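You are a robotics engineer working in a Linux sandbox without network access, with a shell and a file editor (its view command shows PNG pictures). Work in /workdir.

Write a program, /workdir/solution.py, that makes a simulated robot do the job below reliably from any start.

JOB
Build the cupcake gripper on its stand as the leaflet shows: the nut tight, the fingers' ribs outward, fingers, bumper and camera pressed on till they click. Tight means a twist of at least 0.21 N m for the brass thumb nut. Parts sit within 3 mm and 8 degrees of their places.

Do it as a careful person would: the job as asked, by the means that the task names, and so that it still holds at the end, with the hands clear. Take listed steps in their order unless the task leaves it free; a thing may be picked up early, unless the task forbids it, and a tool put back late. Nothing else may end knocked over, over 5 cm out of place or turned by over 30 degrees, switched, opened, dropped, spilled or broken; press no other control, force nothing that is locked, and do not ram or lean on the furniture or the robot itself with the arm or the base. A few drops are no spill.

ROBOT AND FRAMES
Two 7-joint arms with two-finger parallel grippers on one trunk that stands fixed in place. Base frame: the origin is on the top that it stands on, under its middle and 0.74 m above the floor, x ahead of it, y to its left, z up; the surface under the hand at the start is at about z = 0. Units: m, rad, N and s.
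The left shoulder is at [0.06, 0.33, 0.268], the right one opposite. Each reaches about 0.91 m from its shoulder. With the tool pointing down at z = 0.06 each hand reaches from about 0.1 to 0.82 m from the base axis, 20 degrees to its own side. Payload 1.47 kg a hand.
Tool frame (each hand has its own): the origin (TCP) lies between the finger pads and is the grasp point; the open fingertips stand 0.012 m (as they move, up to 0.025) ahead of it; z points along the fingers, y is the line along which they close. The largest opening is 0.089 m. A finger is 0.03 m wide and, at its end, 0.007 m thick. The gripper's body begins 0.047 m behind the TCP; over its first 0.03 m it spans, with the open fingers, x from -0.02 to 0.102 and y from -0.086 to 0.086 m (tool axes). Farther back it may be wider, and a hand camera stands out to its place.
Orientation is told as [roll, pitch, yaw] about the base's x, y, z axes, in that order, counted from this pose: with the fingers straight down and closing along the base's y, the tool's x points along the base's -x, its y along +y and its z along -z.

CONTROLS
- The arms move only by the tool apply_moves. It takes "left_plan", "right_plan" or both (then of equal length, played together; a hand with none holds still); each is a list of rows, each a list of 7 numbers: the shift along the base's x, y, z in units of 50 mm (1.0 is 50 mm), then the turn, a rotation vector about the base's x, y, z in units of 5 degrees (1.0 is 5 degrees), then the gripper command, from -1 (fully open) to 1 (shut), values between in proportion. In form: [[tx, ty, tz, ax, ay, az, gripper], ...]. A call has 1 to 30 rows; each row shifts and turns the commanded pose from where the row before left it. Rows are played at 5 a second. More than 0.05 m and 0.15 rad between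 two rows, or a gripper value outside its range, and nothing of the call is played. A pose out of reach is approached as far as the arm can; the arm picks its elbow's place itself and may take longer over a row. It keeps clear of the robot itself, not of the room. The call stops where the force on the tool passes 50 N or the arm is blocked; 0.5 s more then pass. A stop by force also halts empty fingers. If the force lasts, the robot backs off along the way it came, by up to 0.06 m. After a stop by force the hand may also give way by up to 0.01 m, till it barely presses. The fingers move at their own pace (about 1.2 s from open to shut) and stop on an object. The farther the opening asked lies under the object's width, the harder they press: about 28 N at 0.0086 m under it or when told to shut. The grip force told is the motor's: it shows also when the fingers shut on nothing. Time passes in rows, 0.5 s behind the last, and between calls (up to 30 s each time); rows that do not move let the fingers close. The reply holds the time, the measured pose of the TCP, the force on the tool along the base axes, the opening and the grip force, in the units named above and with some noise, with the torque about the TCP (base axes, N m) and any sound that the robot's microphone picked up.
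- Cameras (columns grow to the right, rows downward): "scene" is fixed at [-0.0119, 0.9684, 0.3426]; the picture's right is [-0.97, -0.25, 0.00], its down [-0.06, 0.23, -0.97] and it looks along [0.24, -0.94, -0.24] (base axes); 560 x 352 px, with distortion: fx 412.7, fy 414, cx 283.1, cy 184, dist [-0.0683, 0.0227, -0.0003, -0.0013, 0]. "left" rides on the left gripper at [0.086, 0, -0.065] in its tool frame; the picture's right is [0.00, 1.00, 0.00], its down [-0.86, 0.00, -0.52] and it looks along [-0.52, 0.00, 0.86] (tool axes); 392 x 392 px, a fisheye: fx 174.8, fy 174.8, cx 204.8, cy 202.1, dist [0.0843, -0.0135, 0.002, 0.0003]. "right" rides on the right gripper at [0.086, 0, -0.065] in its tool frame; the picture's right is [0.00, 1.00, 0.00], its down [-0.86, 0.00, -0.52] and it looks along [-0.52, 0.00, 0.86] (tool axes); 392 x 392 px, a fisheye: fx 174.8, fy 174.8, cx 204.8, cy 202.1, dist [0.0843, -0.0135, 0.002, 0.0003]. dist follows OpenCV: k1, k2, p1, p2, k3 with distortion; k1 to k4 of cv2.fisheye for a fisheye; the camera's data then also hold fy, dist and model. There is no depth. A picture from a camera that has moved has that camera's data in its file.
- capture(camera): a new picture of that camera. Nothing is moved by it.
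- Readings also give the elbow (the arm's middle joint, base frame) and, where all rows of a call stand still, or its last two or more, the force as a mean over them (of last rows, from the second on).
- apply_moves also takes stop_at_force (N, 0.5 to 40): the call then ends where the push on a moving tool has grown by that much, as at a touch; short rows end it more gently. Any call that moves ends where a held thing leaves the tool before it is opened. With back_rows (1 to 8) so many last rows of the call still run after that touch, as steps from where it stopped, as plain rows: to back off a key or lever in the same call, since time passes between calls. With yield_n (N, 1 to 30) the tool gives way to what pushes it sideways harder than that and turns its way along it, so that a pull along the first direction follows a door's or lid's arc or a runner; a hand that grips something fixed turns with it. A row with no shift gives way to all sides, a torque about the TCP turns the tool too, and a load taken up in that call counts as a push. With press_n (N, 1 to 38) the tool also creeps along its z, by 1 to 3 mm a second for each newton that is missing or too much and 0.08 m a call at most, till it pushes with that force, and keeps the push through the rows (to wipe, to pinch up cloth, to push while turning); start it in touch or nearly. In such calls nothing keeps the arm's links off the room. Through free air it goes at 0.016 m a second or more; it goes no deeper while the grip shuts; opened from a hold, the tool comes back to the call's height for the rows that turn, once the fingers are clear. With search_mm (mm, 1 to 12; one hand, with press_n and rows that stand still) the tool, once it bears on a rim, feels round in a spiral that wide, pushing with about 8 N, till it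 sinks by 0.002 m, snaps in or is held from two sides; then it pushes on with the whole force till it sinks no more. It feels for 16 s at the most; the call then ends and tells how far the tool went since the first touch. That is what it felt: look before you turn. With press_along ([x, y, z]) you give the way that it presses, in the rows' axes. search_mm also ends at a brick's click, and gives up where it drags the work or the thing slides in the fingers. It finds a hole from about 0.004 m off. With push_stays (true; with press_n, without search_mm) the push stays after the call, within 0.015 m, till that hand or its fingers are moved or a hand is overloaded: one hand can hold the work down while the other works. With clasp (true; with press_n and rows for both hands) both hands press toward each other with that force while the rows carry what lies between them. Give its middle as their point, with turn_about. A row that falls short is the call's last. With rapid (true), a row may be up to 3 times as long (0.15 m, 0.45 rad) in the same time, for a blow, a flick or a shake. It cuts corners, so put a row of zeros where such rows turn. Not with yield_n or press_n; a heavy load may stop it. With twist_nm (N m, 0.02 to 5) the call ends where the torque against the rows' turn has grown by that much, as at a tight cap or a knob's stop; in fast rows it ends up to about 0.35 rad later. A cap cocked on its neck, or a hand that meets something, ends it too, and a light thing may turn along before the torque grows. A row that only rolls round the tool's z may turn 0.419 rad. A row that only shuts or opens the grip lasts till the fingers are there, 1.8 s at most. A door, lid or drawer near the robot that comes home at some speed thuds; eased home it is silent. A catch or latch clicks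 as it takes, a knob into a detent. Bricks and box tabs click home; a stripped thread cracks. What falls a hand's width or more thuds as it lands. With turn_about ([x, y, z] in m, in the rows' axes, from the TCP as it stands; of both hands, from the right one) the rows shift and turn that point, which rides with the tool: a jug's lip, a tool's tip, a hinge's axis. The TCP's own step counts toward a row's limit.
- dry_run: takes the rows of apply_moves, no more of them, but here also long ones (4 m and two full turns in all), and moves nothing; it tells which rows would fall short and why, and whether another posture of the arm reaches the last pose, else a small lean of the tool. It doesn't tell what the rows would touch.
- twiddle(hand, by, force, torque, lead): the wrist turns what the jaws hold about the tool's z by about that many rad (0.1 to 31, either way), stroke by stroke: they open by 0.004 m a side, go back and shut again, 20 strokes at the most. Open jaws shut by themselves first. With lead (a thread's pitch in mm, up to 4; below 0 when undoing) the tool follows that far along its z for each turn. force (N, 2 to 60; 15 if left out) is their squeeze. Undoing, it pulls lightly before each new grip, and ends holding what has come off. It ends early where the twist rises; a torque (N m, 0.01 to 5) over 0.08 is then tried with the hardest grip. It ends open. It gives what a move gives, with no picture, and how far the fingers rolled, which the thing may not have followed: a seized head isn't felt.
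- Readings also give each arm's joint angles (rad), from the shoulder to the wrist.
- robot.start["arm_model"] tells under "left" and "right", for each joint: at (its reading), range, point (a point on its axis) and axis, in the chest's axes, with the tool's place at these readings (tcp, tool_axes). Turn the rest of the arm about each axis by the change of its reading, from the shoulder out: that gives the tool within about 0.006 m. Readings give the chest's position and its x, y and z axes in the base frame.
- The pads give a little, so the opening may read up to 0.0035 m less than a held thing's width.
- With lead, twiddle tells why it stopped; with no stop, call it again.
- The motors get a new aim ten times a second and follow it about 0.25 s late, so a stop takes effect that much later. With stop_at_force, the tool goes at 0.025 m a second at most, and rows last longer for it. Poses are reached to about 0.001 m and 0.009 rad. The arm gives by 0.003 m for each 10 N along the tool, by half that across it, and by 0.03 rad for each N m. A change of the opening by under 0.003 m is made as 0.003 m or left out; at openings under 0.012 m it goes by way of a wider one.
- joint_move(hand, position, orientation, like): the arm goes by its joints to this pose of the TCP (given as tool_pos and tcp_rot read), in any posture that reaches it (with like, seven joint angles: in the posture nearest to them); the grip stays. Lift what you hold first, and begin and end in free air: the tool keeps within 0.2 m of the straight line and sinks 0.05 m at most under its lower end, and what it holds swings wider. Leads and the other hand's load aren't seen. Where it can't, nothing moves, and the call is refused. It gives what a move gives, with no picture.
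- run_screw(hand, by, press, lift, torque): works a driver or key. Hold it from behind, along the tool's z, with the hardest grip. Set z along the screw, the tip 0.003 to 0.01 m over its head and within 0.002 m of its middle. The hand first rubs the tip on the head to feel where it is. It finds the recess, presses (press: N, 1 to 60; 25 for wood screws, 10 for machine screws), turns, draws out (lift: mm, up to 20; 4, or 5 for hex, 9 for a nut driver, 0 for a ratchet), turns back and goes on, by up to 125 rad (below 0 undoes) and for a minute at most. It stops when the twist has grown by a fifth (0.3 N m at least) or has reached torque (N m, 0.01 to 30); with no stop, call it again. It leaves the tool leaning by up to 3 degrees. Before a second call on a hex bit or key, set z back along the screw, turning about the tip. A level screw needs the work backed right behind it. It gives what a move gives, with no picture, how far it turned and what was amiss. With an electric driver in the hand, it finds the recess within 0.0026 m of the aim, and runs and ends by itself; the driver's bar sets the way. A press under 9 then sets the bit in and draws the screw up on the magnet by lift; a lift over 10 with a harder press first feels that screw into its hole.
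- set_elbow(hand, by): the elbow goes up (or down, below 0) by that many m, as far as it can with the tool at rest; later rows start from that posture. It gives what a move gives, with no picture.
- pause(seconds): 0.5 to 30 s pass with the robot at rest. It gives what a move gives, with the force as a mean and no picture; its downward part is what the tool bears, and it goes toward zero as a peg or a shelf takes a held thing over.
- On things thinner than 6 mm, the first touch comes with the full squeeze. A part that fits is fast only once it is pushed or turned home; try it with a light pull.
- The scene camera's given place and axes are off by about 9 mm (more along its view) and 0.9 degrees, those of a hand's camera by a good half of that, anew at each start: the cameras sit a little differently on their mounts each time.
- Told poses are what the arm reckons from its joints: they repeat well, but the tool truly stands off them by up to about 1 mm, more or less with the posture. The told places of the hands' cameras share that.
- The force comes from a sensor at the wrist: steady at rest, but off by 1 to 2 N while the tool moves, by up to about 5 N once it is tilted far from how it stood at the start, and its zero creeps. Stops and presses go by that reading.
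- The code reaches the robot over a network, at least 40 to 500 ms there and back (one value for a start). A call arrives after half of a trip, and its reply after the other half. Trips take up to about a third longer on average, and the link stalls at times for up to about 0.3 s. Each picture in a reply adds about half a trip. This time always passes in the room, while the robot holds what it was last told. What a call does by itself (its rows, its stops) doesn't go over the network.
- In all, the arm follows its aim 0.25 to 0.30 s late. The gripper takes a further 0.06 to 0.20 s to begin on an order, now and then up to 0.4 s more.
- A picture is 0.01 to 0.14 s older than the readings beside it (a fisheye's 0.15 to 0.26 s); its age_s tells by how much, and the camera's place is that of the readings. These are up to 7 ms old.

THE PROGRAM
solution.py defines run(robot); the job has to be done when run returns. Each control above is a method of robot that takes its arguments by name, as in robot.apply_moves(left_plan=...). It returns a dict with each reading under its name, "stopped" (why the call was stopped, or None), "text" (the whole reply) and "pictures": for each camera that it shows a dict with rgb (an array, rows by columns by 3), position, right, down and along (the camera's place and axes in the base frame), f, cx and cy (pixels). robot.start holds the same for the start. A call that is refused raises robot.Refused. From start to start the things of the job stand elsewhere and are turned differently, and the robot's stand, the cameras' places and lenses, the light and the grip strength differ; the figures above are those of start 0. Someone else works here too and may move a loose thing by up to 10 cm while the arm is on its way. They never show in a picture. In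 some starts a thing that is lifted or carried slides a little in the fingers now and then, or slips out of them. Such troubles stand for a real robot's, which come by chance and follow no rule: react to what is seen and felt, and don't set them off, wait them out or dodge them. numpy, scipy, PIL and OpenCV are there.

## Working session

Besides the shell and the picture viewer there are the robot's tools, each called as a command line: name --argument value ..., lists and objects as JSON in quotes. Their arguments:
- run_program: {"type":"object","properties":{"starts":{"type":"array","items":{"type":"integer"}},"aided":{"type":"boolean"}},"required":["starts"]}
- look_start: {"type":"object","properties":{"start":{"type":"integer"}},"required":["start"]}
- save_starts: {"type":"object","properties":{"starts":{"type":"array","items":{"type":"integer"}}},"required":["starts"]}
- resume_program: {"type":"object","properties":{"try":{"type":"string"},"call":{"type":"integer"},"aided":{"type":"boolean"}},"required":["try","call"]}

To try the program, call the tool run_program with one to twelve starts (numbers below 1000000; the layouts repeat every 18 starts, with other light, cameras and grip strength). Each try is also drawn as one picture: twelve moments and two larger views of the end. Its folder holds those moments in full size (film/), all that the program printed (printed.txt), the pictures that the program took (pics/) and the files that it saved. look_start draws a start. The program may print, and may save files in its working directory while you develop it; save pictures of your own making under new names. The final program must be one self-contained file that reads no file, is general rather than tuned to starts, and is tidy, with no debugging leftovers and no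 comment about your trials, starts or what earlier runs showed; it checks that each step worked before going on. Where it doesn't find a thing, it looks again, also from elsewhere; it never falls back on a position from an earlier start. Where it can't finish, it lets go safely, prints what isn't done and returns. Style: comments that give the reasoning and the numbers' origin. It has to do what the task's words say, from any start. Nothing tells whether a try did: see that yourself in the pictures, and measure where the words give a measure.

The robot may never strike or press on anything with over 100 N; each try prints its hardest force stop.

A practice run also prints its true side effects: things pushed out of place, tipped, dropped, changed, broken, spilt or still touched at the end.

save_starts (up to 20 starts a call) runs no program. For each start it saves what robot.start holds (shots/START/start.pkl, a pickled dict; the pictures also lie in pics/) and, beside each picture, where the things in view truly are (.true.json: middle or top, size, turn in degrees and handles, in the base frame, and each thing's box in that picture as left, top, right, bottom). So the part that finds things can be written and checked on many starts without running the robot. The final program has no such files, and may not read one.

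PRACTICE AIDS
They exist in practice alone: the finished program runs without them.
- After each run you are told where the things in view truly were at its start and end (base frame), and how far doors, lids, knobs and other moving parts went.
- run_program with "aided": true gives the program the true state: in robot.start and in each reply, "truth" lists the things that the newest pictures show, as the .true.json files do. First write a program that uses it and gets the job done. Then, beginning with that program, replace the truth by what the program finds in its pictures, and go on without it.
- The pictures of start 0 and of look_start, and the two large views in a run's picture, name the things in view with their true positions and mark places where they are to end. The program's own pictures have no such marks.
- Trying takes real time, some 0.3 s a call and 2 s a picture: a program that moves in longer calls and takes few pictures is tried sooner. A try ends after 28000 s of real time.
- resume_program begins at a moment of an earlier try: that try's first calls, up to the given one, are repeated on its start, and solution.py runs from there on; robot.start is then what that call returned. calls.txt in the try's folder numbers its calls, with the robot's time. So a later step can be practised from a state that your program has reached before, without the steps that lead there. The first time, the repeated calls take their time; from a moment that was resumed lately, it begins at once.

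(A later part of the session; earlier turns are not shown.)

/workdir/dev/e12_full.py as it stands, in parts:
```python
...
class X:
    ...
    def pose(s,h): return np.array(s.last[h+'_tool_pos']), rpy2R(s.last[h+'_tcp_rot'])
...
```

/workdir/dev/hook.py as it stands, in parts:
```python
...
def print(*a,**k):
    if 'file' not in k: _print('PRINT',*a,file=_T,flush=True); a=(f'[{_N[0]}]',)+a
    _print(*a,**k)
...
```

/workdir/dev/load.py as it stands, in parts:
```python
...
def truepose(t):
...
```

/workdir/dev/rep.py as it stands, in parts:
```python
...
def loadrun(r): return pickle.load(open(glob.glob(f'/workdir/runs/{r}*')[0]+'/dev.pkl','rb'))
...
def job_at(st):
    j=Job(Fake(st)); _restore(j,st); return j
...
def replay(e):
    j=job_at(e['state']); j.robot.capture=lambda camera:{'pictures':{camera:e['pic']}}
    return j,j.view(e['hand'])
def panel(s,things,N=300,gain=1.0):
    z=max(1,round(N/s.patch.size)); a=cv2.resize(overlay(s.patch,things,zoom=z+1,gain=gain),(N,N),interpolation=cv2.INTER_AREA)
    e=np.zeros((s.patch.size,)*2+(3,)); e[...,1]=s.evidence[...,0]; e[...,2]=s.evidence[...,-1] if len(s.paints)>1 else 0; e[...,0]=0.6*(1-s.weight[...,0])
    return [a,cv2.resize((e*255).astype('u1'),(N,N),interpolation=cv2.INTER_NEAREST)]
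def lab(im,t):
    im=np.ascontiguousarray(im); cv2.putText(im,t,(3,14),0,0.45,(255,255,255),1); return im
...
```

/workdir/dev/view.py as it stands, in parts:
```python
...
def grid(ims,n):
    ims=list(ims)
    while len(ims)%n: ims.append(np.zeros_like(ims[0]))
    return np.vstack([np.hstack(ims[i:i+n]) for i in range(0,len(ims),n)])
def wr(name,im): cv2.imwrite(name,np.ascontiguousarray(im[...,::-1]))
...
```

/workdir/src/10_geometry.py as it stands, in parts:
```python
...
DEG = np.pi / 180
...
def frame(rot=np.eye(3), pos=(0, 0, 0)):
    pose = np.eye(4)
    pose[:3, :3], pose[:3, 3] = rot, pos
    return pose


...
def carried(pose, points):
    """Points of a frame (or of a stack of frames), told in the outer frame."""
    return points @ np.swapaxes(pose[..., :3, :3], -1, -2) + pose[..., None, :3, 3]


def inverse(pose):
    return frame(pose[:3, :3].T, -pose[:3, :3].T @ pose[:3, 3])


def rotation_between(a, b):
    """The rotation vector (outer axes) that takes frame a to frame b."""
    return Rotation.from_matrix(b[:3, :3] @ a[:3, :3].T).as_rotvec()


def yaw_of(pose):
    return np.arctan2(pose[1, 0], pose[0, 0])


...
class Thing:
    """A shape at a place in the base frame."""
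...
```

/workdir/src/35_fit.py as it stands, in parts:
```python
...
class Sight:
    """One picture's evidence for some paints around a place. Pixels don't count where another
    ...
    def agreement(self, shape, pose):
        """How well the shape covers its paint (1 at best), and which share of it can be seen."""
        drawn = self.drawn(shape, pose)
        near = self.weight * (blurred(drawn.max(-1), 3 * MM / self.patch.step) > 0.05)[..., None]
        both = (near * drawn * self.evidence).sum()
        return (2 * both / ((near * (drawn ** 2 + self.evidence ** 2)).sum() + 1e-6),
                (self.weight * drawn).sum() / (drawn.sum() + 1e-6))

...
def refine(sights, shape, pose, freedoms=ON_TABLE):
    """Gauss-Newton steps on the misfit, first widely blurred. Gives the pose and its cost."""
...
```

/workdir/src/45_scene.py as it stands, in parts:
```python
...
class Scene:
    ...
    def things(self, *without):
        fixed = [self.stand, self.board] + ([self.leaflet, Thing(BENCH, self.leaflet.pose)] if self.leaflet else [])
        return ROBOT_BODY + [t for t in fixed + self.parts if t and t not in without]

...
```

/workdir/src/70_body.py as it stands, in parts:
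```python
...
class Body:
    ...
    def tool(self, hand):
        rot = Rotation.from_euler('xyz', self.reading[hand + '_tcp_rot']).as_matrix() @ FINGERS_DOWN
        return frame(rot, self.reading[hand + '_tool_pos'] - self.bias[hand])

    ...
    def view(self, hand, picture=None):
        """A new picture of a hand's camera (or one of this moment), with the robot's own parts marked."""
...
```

```bash
cd /workdir && cat > tmp/h.py <<'EOF'
exec(open('dev/rep.py').read())
f=lambda a:(np.array(a)*1000).round(1).tolist()
ims=[]
for s in (0,1,2,3):
    D=loadrun(f'015_start{s}')
    for e in D['log']:
        if not e['state']['held'] or (s==1 and e['n']>140): continue
        j=job_at(e['state']); j.robot.capture=lambda camera:{'pictures':{camera:e['pic']}}
        h,part,pinch,grip=j.held; tool=j.body.tool(h); pose=tool@inverse(grip); k=part.kind
        if np.linalg.norm(pose[:2,3]-j.scene.stand.pose[:2,3])>0.1: continue
        v=j.body.view(h); mid=carried(pose,k.shape.middle)[0]
        sight=Sight(v,mid,k.shape.radius+0.02,k.paints,j.scene.things(),level=1)
        R=tool[:3,:3]; fr=np.array([[*R[:,0],0,0,0],[*R[:,2],0,0,0],[0,0,0,*R[:,1]]])
        a0=sight.agreement(k.shape,pose)
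        out=[]
        t=min([t for t in e['truth'] if k.name in t['name'] and (k.name!='finger' or 'blue' in t['name'])],key=lambda t:np.linalg.norm(t['centre']-mid))
        for F in (fr[:1],fr[:2],fr):
            p=refine([sight],k.shape,pose,F)[0]; d=(carried(p,k.shape.middle)[0]-mid)@R
            out.append(f"{f(d[[0,2]])} {rotation_between(pose,p)@R[:,1]/DEG:.0f} m{sight.agreement(k.shape,p)[0]:.2f}")
        print(s,e['n'],k.name,'true',f(((t['centre']-mid)@R)[[0,2]]),t['tilt'],'m%.2f v%.2f'%a0,'|',' | '.join(out))
        if len(ims)<60: ims+= [lab(x,f"{s} {e['n']}") for x in panel(sight,[Thing(k.shape,pose)],N=200)]
wr('tmp/a.png',grid(ims[:32],8) if len(ims)>32 else ims)
EOF
OMP_NUM_THREADS=1 python3 tmp/h.py; cat dev/view.py | head -20
```

```text
0 45 hub true [0.2, 0.6] 0 m0.97 v0.88 | [0.6, -0.0] 0 m0.97 | [-0.1, 1.6] 0 m0.98 | [-0.1, 1.9] 2 m0.98
0 87 mount true [0.1, 0.7] 1 m0.93 v0.31 | [-0.3, 0.0] 0 m0.93 | [-8.6, 9.2] 0 m0.94 | [-10.2, 10.6] -6 m0.95
0 106 mount true [0.0, 0.2] 0 m0.91 v0.32 | [-0.4, 0.0] 0 m0.91 | [-7.3, 6.7] 0 m0.94 | [-10.3, 9.5] -8 m0.94
0 130 mount true [0.1, 0.2] 0 m0.89 v0.20 | [-1.4, 0.0] 0 m0.89 | [-6.9, 6.3] 0 m0.90 | [-3.8, 2.1] -19 m0.91
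0 176 mount true [0.1, 0.6] 1 m0.97 v0.67 | [0.7, 0.0] 0 m0.97 | [-2.1, 3.2] 0 m0.97 | [-2.8, 3.7] -2 m0.97
0 226 disc true [-0.5, 0.1] 0 m0.98 v0.91 | [0.5, -0.0] 0 m0.98 | [-1.7, 2.8] 0 m0.99 | [-5.9, 7.5] -5 m0.99
0 246 nut true [2.0, 0.2] 0 m0.90 v0.78 | [-1.6, 0.0] 0 m0.91 | [-18.1, 18.3] 0 m0.97 | [-11.3, 11.3] 13 m0.97
0 280 bumper true [12.1, 2.9] 0 m0.67 v0.78 | [15.8, -0.0] 0 m0.94 | [6.2, 13.9] 0 m1.00 | [6.6, 13.2] 3 m1.00
0 306 bumper true [-1.9, 0.6] 0 m0.95 v0.78 | [0.0, 0.0] 0 m0.95 | [-11.7, 13.0] 0 m0.99 | [-9.4, 10.5] 5 m0.99
0 372 finger true [-2.4, -1.3] 0 m0.98 v0.52 | [0.0, 0.0] 0 m0.98 | [-3.7, 4.7] 0 m0.98 | [-4.7, 5.4] 1 m0.98
0 399 finger true [-2.7, -0.3] 0 m0.97 v0.51 | [-1.0, -0.0] 0 m0.98 | [-6.0, 6.2] 0 m0.98 | [-7.6, 7.3] 2 m0.98
0 426 finger true [-3.1, -0.1] 0 m0.97 v0.49 | [-0.8, 0.0] 0 m0.97 | [-6.7, 6.9] 0 m0.98 | [-3.2, 3.7] -2 m0.98
0 487 finger true [1.2, -0.9] 0 m0.99 v0.53 | [-0.1, 0.0] 0 m0.99 | [0.4, -0.3] 0 m0.99 | [1.7, -1.0] -3 m0.99
0 534 finger true [-1.6, -0.5] 0 m0.95 v0.46 | [0.3, 0.0] 0 m0.95 | [-3.1, 3.7] 0 m0.98 | [-1.4, 2.3] -1 m0.98
0 600 finger true [-1.9, -0.7] 0 m0.96 v0.45 | [1.8, 0.0] 0 m0.97 | [-3.9, 4.3] 0 m0.99 | [-7.1, 7.1] 4 m0.99
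0 762 camera true [-0.2, 0.2] 0 m0.87 v0.11 | [7.2, 0.0] 0 m0.93 | [0.0, 0.0] 0 m0.87 | [1.8, 1.0] 23 m0.92
1 52 hub true [0.3, 0.2] 0 m0.94 v0.88 | [-1.4, 0.0] 0 m0.95 | [-1.6, 0.5] 0 m0.95 | [-1.3, 0.4] 3 m0.95
1 73 mount true [0.6, -0.3] 0 m0.95 v0.73 | [0.0, 0.0] 0 m0.95 | [-2.0, 2.4] 0 m0.95 | [-1.6, 2.2] 3 m0.95
1 100 mount true [-0.1, 0.3] 0 m0.97 v0.72 | [0.4, 0.0] 0 m0.97 | [-1.6, 2.3] 0 m0.98 | [2.8, -0.6] 13 m0.98
1 122 mount true [1.3, -0.7] 6 m0.88 v0.34 | [-1.2, 0.0] 0 m0.89 | [-6.6, 5.2] 0 m0.91 | [-5.2, 4.2] 1 m0.92
2 53 hub true [0.0, 0.4] 0 m0.96 v0.88 | [0.4, -0.0] 0 m0.97 | [-0.3, 1.2] 0 m0.97 | [0.0, 1.0] 2 m0.97
2 91 mount true [0.8, -0.5] 0 m0.89 v0.32 | [0.6, -0.0] 0 m0.90 | [-8.6, 9.8] 0 m0.93 | [-9.1, 10.1] -1 m0.93
2 115 mount true [0.6, 0.6] 0 m0.86 v0.32 | [0.7, -0.0] 0 m0.87 | [-9.0, 10.9] 0 m0.90 | [-10.6, 12.4] -3 m0.90
2 140 mount true [0.7, 0.3] 0 m0.90 v0.22 | [-2.7, -0.0] 0 m0.90 | [-1.1, -2.8] 0 m0.90 | [6.1, -10.3] -14 m0.93
2 179 mount true [0.5, 0.1] 0 m0.97 v0.73 | [0.8, 0.0] 0 m0.98 | [-0.2, 0.9] 0 m0.98 | [0.5, 0.5] 3 m0.98
2 200 disc true [0.1, 0.0] 0 m0.99 v0.91 | [0.8, 0.0] 0 m0.99 | [-1.5, 2.9] 0 m0.99 | [-2.0, 3.6] -1 m0.99
2 227 nut true [1.2, 0.4] 0 m0.83 v0.74 | [-2.2, 0.0] 0 m0.84 | [-18.7, 19.2] 0 m0.89 | [-16.3, 16.5] 8 m0.89
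2 281 bumper true [-1.5, -0.2] 0 m0.95 v0.79 | [0.4, 0.0] 0 m0.96 | [-8.8, 10.8] 0 m1.00 | [-3.4, 4.4] 11 m0.99
3 46 hub true [0.4, 1.1] 0 m0.97 v0.89 | [0.0, 0.0] 0 m0.97 | [-0.2, 1.0] 0 m0.98 | [-0.1, 1.1] 1 m0.98
3 66 mount true [1.7, -0.1] 0 m0.91 v0.38 | [0.7, -0.0] 0 m0.92 | [-7.3, 8.7] 0 m0.95 | [-5.7, 7.2] -0 m0.95
3 82 mount true [0.2, 0.5] 0 m0.98 v0.73 | [-0.5, 0.0] 0 m0.98 | [-1.5, 1.2] 0 m0.98 | [-1.3, 1.3] 2 m0.98
3 100 mount true [1.1, 0.2] 1 m0.90 v0.36 | [0.0, 0.0] 0 m0.90 | [-8.2, 9.2] 0 m0.93 | [-7.4, 8.2] -1 m0.93
3 125 mount true [2.1, 3.9] 2 m0.90 v0.20 | [-0.8, -0.0] 0 m0.90 | [4.2, -3.8] 0 m0.92 | [2.7, -2.7] -13 m0.93
3 145 disc true [0.4, -0.3] 0 m0.99 v0.90 | [-0.6, 0.0] 0 m0.99 | [-2.2, 2.1] 0 m0.99 | [-3.6, 3.6] -2 m1.00
3 168 nut true [1.1, -0.5] 0 m0.89 v0.79 | [-3.0, 0.0] 0 m0.91 | [-16.2, 14.3] 0 m0.97 | [-11.5, 9.1] 11 m0.97
3 224 bumper true [-0.2, 0.5] 0 m0.95 v0.79 | [1.5, -0.0] 0 m0.95 | [-7.4, 10.3] 0 m0.99 | [-3.6, 5.8] 10 m1.00
3 279 finger true [0.4, 0.2] 1 m0.96 v0.50 | [-0.4, 0.0] 0 m0.96 | [-1.5, 1.4] 0 m0.96 | [-1.3, 1.1] 1 m0.96
3 342 finger true [0.9, -0.1] 0 m0.97 v0.49 | [-1.0, -0.0] 0 m0.98 | [-0.0, -1.2] 0 m0.98 | [0.7, -1.7] -1 m0.98
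3 381 finger true [1.4, 3.6] 1 m0.88 v0.31 | [5.5, -0.0] 0 m0.94 | [0.2, 4.8] 0 m0.96 | [3.4, 2.5] -5 m0.96
3 420 finger true [-2.6, -0.7] 1 m0.97 v0.45 | [0.0, 0.0] 0 m0.97 | [-3.4, 3.3] 0 m0.97 | [-14.6, 12.9] 11 m0.98
3 544 camera true [0.3, 0.7] 0 m0.85 v0.11 | [7.6, 0.0] 0 m0.95 | [0.8, 3.3] 0 m0.93 | [4.9, -1.5] 17 m0.91
import pickle,sys,cv2,numpy as np
def unfish(p,f=300,W=600,H=600,Rv=np.eye(3),interp=cv2.INTER_CUBIC):
    u,v=np.meshgrid(np.arange(W)-W/2,np.arange(H)-H/2)
    d=np.stack([u/f,v/f,np.ones_like(u)],-1)@Rv.T
    return samp(p,d,interp)
def samp(p,d,interp=cv2.INTER_CUBIC):
    r=np.hypot(d[...,0],d[...,1]); th=np.arctan2(r,d[...,2]); k=p['dist']
    td=th*(1+k[0]*th**2+k[1]*th**4+k[2]*th**6+k[3]*th**8)
    mx=p['cx']+p['f']*td*d[...,0]/np.maximum(r,1e-9); my=p['cy']+p['fy']*td*d[...,1]/np.maximum(r,1e-9)
    return cv2.remap(p['rgb'],mx.astype('f4'),my.astype('f4'),interp)
def plane(p,o,a,b,W,H,res):
    u,v=np.meshgrid((np.arange(W)-W/2)*res,(np.arange(H)-H/2)*res)
    P=np.array(o)+u[...,None]*np.array(a)+v[...,None]*np.array(b)-p['position']
    return samp(p,P@np.array([p['right'],p['down'],p['along']]).T)
def grid(ims,n):
    ims=list(ims)
    while len(ims)%n: ims.append(np.zeros_like(ims[0]))
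    return np.vstack([np.hstack(ims[i:i+n]) for i in range(0,len(ims),n)])
def wr(name,im): cv2.imwrite(name,np.ascontiguousarray(im[...,::-1]))
def ruled(p,o,a,b,W,H,res,step=0.005,gain=1.0,lab=True,alpha=0.3):
```

View /workdir/tmp/a.png

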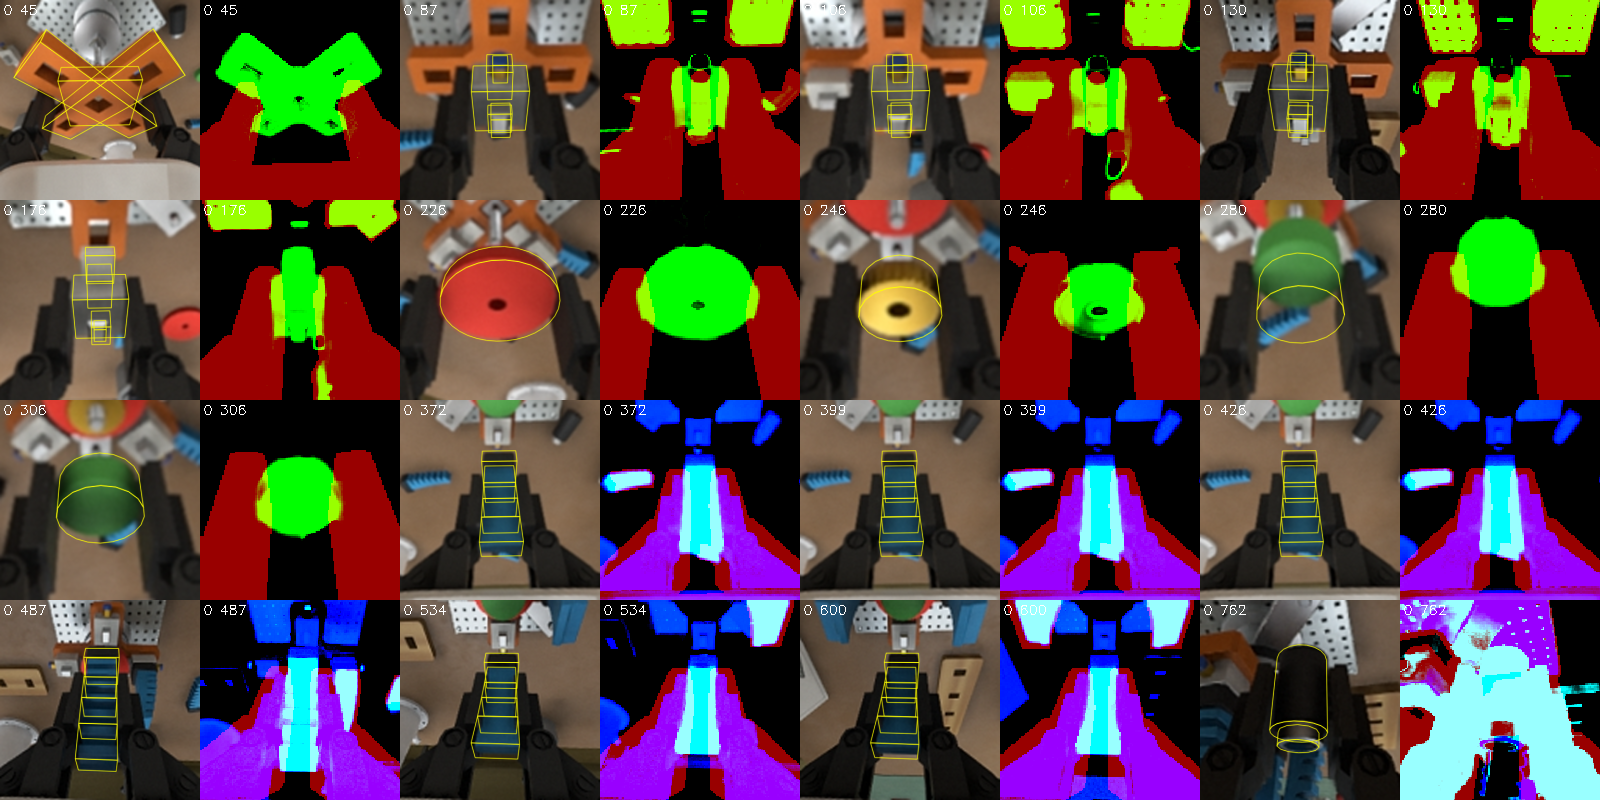

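```bash
cd /workdir && cat > tmp/f.py <<'EOF'
exec(open('dev/rep.py').read())
f=lambda a:(np.array(a)*1000).round(1).tolist()
ims=[]
for s in (0,3):
    D=loadrun(f'015_start{s}')
    for e in D['log']:
        if e['state']['held'] or not e['truth']: continue
        for t in e['truth']:
            if 'blue' in t['name'] and t['tilt']<3 and t['centre'][2]<0.05:
                j,v=replay(e); k,P=truepose(t); P[2,3]=0; P=P@frame(pos=(-0.0005,0,0)); mid=carried(P,k.shape.middle)[0]
                if np.linalg.norm(mid-v.eye)>0.22: continue
                others=[x for x in j.scene.things() if np.linalg.norm(x.middle-mid)>0.03]
                sg=Sight(v,mid,0.05,k.paints,others); p=refine([sg],k.shape,P)[0]; d=(inverse(P)@p)
                eye=carried(inverse(P),v.eye[None])[0]
                print(s,e['n'],'eye',f(eye),'err',f(d[:2,3]),round(yaw_of(d)/DEG),'v%.2f'%sg.agreement(k.shape,P)[1],t['size'])
                ims.append(lab(panel(sg,[Thing(k.shape,P)],N=400,gain=1.5)[0],f"{s} {e['n']}"))
wr('tmp/a.png',grid(ims[:12],4))
EOF
OMP_NUM_THREADS=1 python3 tmp/f.py
```

```text
0 359 eye [-1.2, 104.3, 166.7] err [-1.2, 0.4] -2 v1.00 [0.029, 0.024, 0.078]
0 363 eye [-99.9, 4.2, 186.0] err [-2.8, -0.0] 0 v1.00 [0.029, 0.024, 0.078]
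0 387 eye [-104.0, -0.5, 186.7] err [-3.1, 0.1] 0 v1.00 [0.029, 0.024, 0.078]
0 390 eye [-101.9, -3.3, 186.4] err [-2.9, -0.1] -1 v1.00 [0.029, 0.024, 0.078]
0 415 eye [-102.8, -1.2, 189.8] err [-2.9, 0.3] 0 v1.00 [0.029, 0.024, 0.078]
0 418 eye [-101.6, -0.8, 186.2] err [-3.0, 0.2] 0 v1.00 [0.029, 0.024, 0.078]
0 470 eye [0.7, 104.7, 166.0] err [-1.2, 1.0] -2 v1.00 [0.029, 0.024, 0.078]
0 476 eye [72.9, -7.8, 173.8] err [-1.2, -0.4] 0 v1.00 [0.029, 0.024, 0.078]
0 518 eye [-0.2, 103.7, 164.4] err [-1.5, 0.4] -2 v1.00 [0.029, 0.024, 0.078]
0 525 eye [-79.5, 9.3, 172.7] err [-2.4, -0.3] 1 v1.00 [0.029, 0.024, 0.078]
0 582 eye [0.7, 104.0, 165.6] err [-1.9, 0.5] -4 v1.00 [0.029, 0.024, 0.078]
0 589 eye [-81.0, 11.5, 172.6] err [-2.8, 0.2] 0 v1.00 [0.029, 0.024, 0.078]
3 265 eye [-0.8, 102.3, 167.3] err [-1.8, -0.5] -3 v1.00 [0.029, 0.024, 0.078]
3 272 eye [85.1, -5.1, 183.7] err [-0.5, -1.5] 1 v1.00 [0.029, 0.024, 0.078]
3 326 eye [-0.7, 104.1, 154.4] err [-2.3, 0.4] -3 v1.00 [0.029, 0.024, 0.078]
3 332 eye [84.0, -5.6, 182.8] err [0.6, -2.2] 0 v1.00 [0.029, 0.024, 0.078]
3 334 eye [87.8, -1.5, 183.3] err [-1.0, -0.8] 0 v1.00 [0.029, 0.024, 0.078]
3 369 eye [-1.1, 104.9, 158.8] err [-2.1, 0.2] -2 v1.00 [0.029, 0.024, 0.078]
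3 373 eye [84.6, -3.1, 183.3] err [-1.8, -0.4] -1 v1.00 [0.029, 0.024, 0.078]
3 407 eye [0.1, 105.2, 158.3] err [-0.5, 1.1] -1 v1.00 [0.029, 0.024, 0.078]
3 412 eye [-91.4, 2.6, 183.2] err [-2.0, 1.7] -1 v1.00 [0.029, 0.024, 0.078]
```

View /workdir/tmp/a.png

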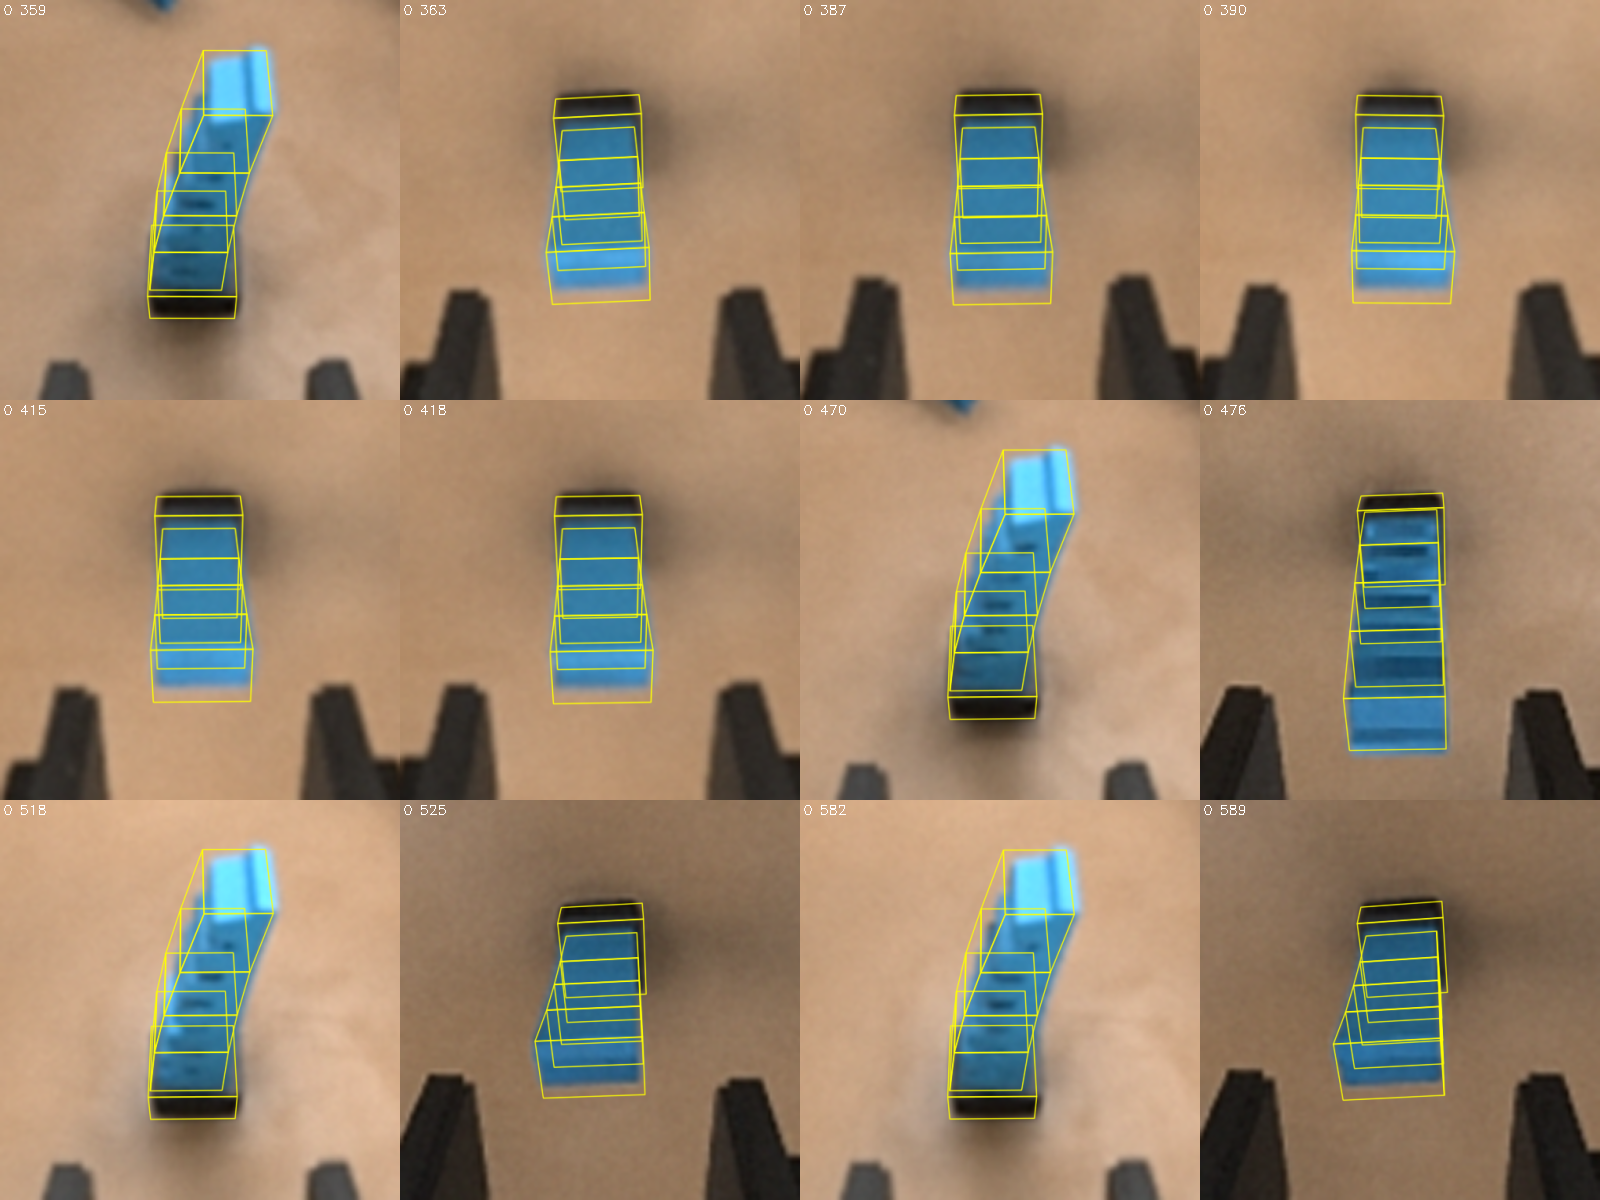

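```bash
cd /workdir && wc -l src/*.py && cat src/00_head.py src/10_geometry.py src/20_shapes.py
```

```text
    1 src/00_head.py
  152 src/10_geometry.py
   77 src/20_shapes.py
  100 src/25_kinds.py
  141 src/30_view.py
  100 src/35_fit.py
  167 src/40_finders.py
  119 src/45_scene.py
  229 src/50_arm.py
  261 src/60_plan.py
   99 src/70_body.py
  443 src/80_job.py
 1889 total
"""Builds the cupcake gripper on its stand."""
import itertools

import cv2
import numpy as np
from scipy import ndimage
from scipy.optimize import least_squares
from scipy.sparse.csgraph import dijkstra
from scipy.spatial import ConvexHull
from scipy.spatial.transform import Rotation

MM = 0.001
DEG = np.pi / 180
EX, EY, EZ = np.eye(3)
HANDS = ('left', 'right')


class GiveUp(Exception):
    """The job can't go on; the text says why."""


class Retry(Exception):
    """A step went wrong in a way that a new look and a new plan may mend."""


# --------------------------------------------------------------------------
# Frames (4 x 4 matrices) and solids made of convex pieces
# --------------------------------------------------------------------------

def unit(v):
    return np.asarray(v, float) / np.linalg.norm(v)


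def turn(rotvec):
    return Rotation.from_rotvec(rotvec).as_matrix()


def frame(rot=np.eye(3), pos=(0, 0, 0)):
    pose = np.eye(4)
    pose[:3, :3], pose[:3, 3] = rot, pos
    return pose


def flat(x, y, yaw, z=0.0):
    """An upright frame."""
    return frame(turn(yaw * EZ), (x, y, z))


def shifted(pose, by):
    return frame(pose[:3, :3], pose[:3, 3] + by)


def carried(pose, points):
    """Points of a frame (or of a stack of frames), told in the outer frame."""
    return points @ np.swapaxes(pose[..., :3, :3], -1, -2) + pose[..., None, :3, 3]


def inverse(pose):
    return frame(pose[:3, :3].T, -pose[:3, :3].T @ pose[:3, 3])


def rotation_between(a, b):
    """The rotation vector (outer axes) that takes frame a to frame b."""
    return Rotation.from_matrix(b[:3, :3] @ a[:3, :3].T).as_rotvec()


def yaw_of(pose):
    return np.arctan2(pose[1, 0], pose[0, 0])


def wrap(angle, period=2 * np.pi):
    return (angle + period / 2) % period - period / 2


def levelling(down):
    """The shortest rotation that makes a direction point straight down."""
    axis = np.cross(down, -EZ)
    if np.linalg.norm(axis) < 1e-6:
        return np.eye(3) if down[2] < 0 else turn(np.pi * EY)
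    return turn(unit(axis) * np.arccos(np.clip(-down[2], -1, 1)))


class Piece:
    """A convex solid of one paint, from its corners in mm."""

    def __init__(self, corners, paint):
        self.corners, self.paint = np.asarray(corners, float) * MM, paint
        self.hull = ConvexHull(self.corners)
        self.planes = np.unique(self.hull.equations.round(6), axis=0)
        self.middle = self.corners.mean(0)
        # An outline that is dense enough to be cut off where it passes behind a lens.
        self.dots = self.skin(max(0.015, np.ptp(self.corners, axis=0).max() / 12))

    def skin(self, spacing):
        """The corners, and points on the faces about that far apart."""
        points = [self.corners]
        for a, b, c in self.corners[self.hull.simplices]:
            n = int(max(np.linalg.norm([a - b, b - c, c - a], axis=1)) / spacing * 2) + 1
            i, j = np.triu_indices(n + 1)
            points.append(a + np.outer(i, b - a) / n + np.outer(j - i, c - a) / n)
        points = np.vstack(points)
        first = np.unique(np.round(points / spacing), axis=0, return_index=True)[1]
        return points[np.union1d(first, np.arange(len(self.corners)))]


def box(x, y, z, paint):
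    return Piece(list(itertools.product(x, y, z)), paint)


def rod(radius, z, paint, at=(0, 0), sides=20):
    angles = np.arange(sides) * 2 * np.pi / sides
    return Piece([(at[0] + radius * np.cos(a), at[1] + radius * np.sin(a), h)
                  for a in angles for h in z], paint)


def slab(outline, span, across, paint):
    """A plane outline drawn out over a span of the axis with that number."""
    return Piece([np.insert(np.array(p, float), across, s) for p in outline for s in span], paint)


class Shape:
    """A union of convex pieces."""

    def __init__(self, *pieces):
        self.pieces = pieces
        self.corners = np.vstack([p.corners for p in pieces])
        self.middle = (self.corners.min(0) + self.corners.max(0)) / 2
        self.radius = np.linalg.norm(self.corners - self.middle, axis=1).max()
        self.planes = np.vstack([p.planes for p in pieces])
        self.firsts = np.cumsum([0] + [len(p.planes) for p in pieces[:-1]])

    def distance(self, points):
        """Distance of points from the surface: negative inside, too small off an edge."""
        heights = points @ self.planes[:, :3].T + self.planes[:, 3]
        return np.maximum.reduceat(heights, self.firsts, axis=-1).min(-1)

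    def skin(self, spacing):
        points = np.vstack([p.skin(spacing) for p in self.pieces])
        return points[self.distance(points) > -0.1 * MM]


class Thing:
    """A shape at a place in the base frame."""

    def __init__(self, shape, pose):
        self.shape, self.pose = shape, pose

    @property
    def middle(self):
        return carried(self.pose, self.shape.middle)[0]

    def distance(self, points):
        return self.shape.distance((points - self.pose[:3, 3]) @ self.pose[:3, :3])


# --------------------------------------------------------------------------
# The things. Sizes are in mm, measured on the parts, the stand and the robot.
# Each part's frame has its origin under its middle, z up as it sits when built.
# --------------------------------------------------------------------------

HOLE_PITCH = 152 / 12 * MM  # the stand's 152 mm plate has 12 x 12 holes
PLATE_TOP = 12 * MM
SLOT_RADIUS = 44 * MM       # of the hub's four slots, and so of mounts and fingers
PEG_RADIUS = 80 * MM        # of the camera's peg

# The stand's x axis runs along its bracket, over a corner of the plate.
BRACKET = box((0, 92), (-12.5, 12.5), (34, 40), 'metal')
STAND = Shape(slab([(107.8, 0), (0, 107.8), (-107.8, 0), (0, -107.8)], (0, 12), 2, 'metal'),
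              rod(35, (12, 20), 'metal'), rod(25, (20, 50), 'metal'), rod(32, (50, 66), 'metal'),
              rod(11.3, (66, 80), 'metal', sides=4), rod(4, (80, 122), 'metal', sides=8),
              BRACKET, rod(4, (40, 50), 'metal', at=(80, 0), sides=8))
BOARD = Shape(box((-112, 112), (-33, 33), (0, 15), 'wood'))
# The leaflet is a tent; its x axis points from its front foot to its back.
LEAFLET = Shape(slab([(0, 0), (193, 0), (193, 265), (186, 265)], (-210, 210), 1, 'white'))
# Behind the leaflet the table ends; a higher bench with tools on it follows (same frame).
BENCH = Shape(box((250, 1000), (-1200, 1200), (0, 120), 'wood'), box((520, 1000), (-1200, 1200), (120, 400), 'wood'))

HUB = Shape(box((-62.5, 62.5), (-17, 17), (0, 15), 'orange'),
            box((-17, 17), (-62.5, 62.5), (0, 15), 'orange'),
            rod(40.5, (0, 15), 'orange', sides=4))
MOUNT = Shape(box((-9, 9), (-6, 6), (0, 13), 'white'),             # peg for the hub's slot
              box((-13, 13), (-11.75, 11.75), (13, 29), 'white'),  # body
              box((-28, -13), (-6, 6), (13, 19), 'white'),         # tongue, under the disc
              box((-6, 6), (-4, 4), (29, 38), 'white'),            # peg for the finger
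              box((13, 22.5), (-3, 3), (18, 24), 'brass'))         # hose fitting
DISC = Shape(rod(28, (0, 9), 'red', sides=32))
NUT = Shape(rod(14.6, (0, 16), 'brass'))
BUMPER = Shape(rod(16, (0, 17), 'green'))
CAMERA = Shape(rod(12, (0, 37), 'black'), rod(8.5, (37, 43), 'metal', sides=12))
# A finger bends toward -x; these are (z, smooth side, tips of the ribs).
FINGER_PROFILE = [(12, -8, 11.5), (30, -9, 9.5), (45, -10.5, 6.5), (60, -12.5, 2.5), (77, -16, -2.5)]
FINGER = Shape(box((-12, 12), (-12, 12), (0, 12), 'black'),
               *[slab([(a[1], a[0]), (a[2], a[0]), (b[1], b[0]), (b[2], b[0])], (-10, 10), 1, 'blue')
                 for a, b in zip(FINGER_PROFILE, FINGER_PROFILE[1:])])

# The robot's camera mast between the arms, and an arm's foot and column.
MAST = Shape(rod(52, (0, 45), 'black', sides=12), box((-40, 40), (-35, 35), (45, 80), 'black'),
             box((-105, 70), (-32, 32), (75, 115), 'black'),
             slab([(-12, 110), (38, 110), (-155, 830), (-205, 830)], (-22, 22), 1, 'black'),
             box((-260, -60), (-90, 90), (760, 950), 'black'))
COLUMN = Shape(rod(63, (0, 10), 'white', sides=16), rod(47, (10, 330), 'white', sides=16),
               box((-95, -40), (-15, 15), (15, 50), 'white'))

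# The gripper in its tool frame, and one jaw with its links, counted from the pad's tip.
OPEN = 0.0887
CAMERA_AT = np.array([86, 0, -65]) * MM
PAD_HALF_WIDTH, PAD_LENGTH = 15 * MM, 37 * MM
PALM = Shape(Piece([(x * sx, y * sy, z) for x, y, z in ((24, 49, -49), (35, 49, -135), (37, 38, -160))
                    for sx in (-1, 1) for sy in (-1, 1)], 'white'),
             box((-58, -30), (-16, 16), (-119, -83), 'black'),
             slab([(73, -78), (101, -63), (113, -85), (86, -100)], (-18, 18), 1, 'black'),
             slab([(36, -128), (36, -117), (80, -88), (86, -98)], (-12, 12), 1, 'black'))
BARE_PALM = Shape(PALM.pieces[0])        # without the camera
JAW = Shape(slab([(0, 0), (7, 0), (11, -37), (0, -37)], (-15, 15), 0, 'black'),
            Piece([(s * x, y, z) for x, y, z in ((15, 0, -37), (15, 14, -37), (15, 22, -50), (15, 0, -54),
                                                 (8, 46, -74), (8, 42, -84)) for s in (-1, 1)], 'black'))


def tip_ahead(opening):
    """How far the fingertips stand ahead of the TCP: they swing on 55 mm links."""
    return np.sqrt(0.055 ** 2 - (opening / 2 - 0.0089) ** 2) - 0.030


def jaw_frames(opening):
    return [frame(np.diag([side, side, 1.0]), (0, side * opening / 2, tip_ahead(opening)))
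            for side in (1, -1)]


def gripper_things(tool, opening, palm=PALM):
    return [Thing(palm, tool)] + [Thing(JAW, tool @ jaw) for jaw in jaw_frames(opening)]
```

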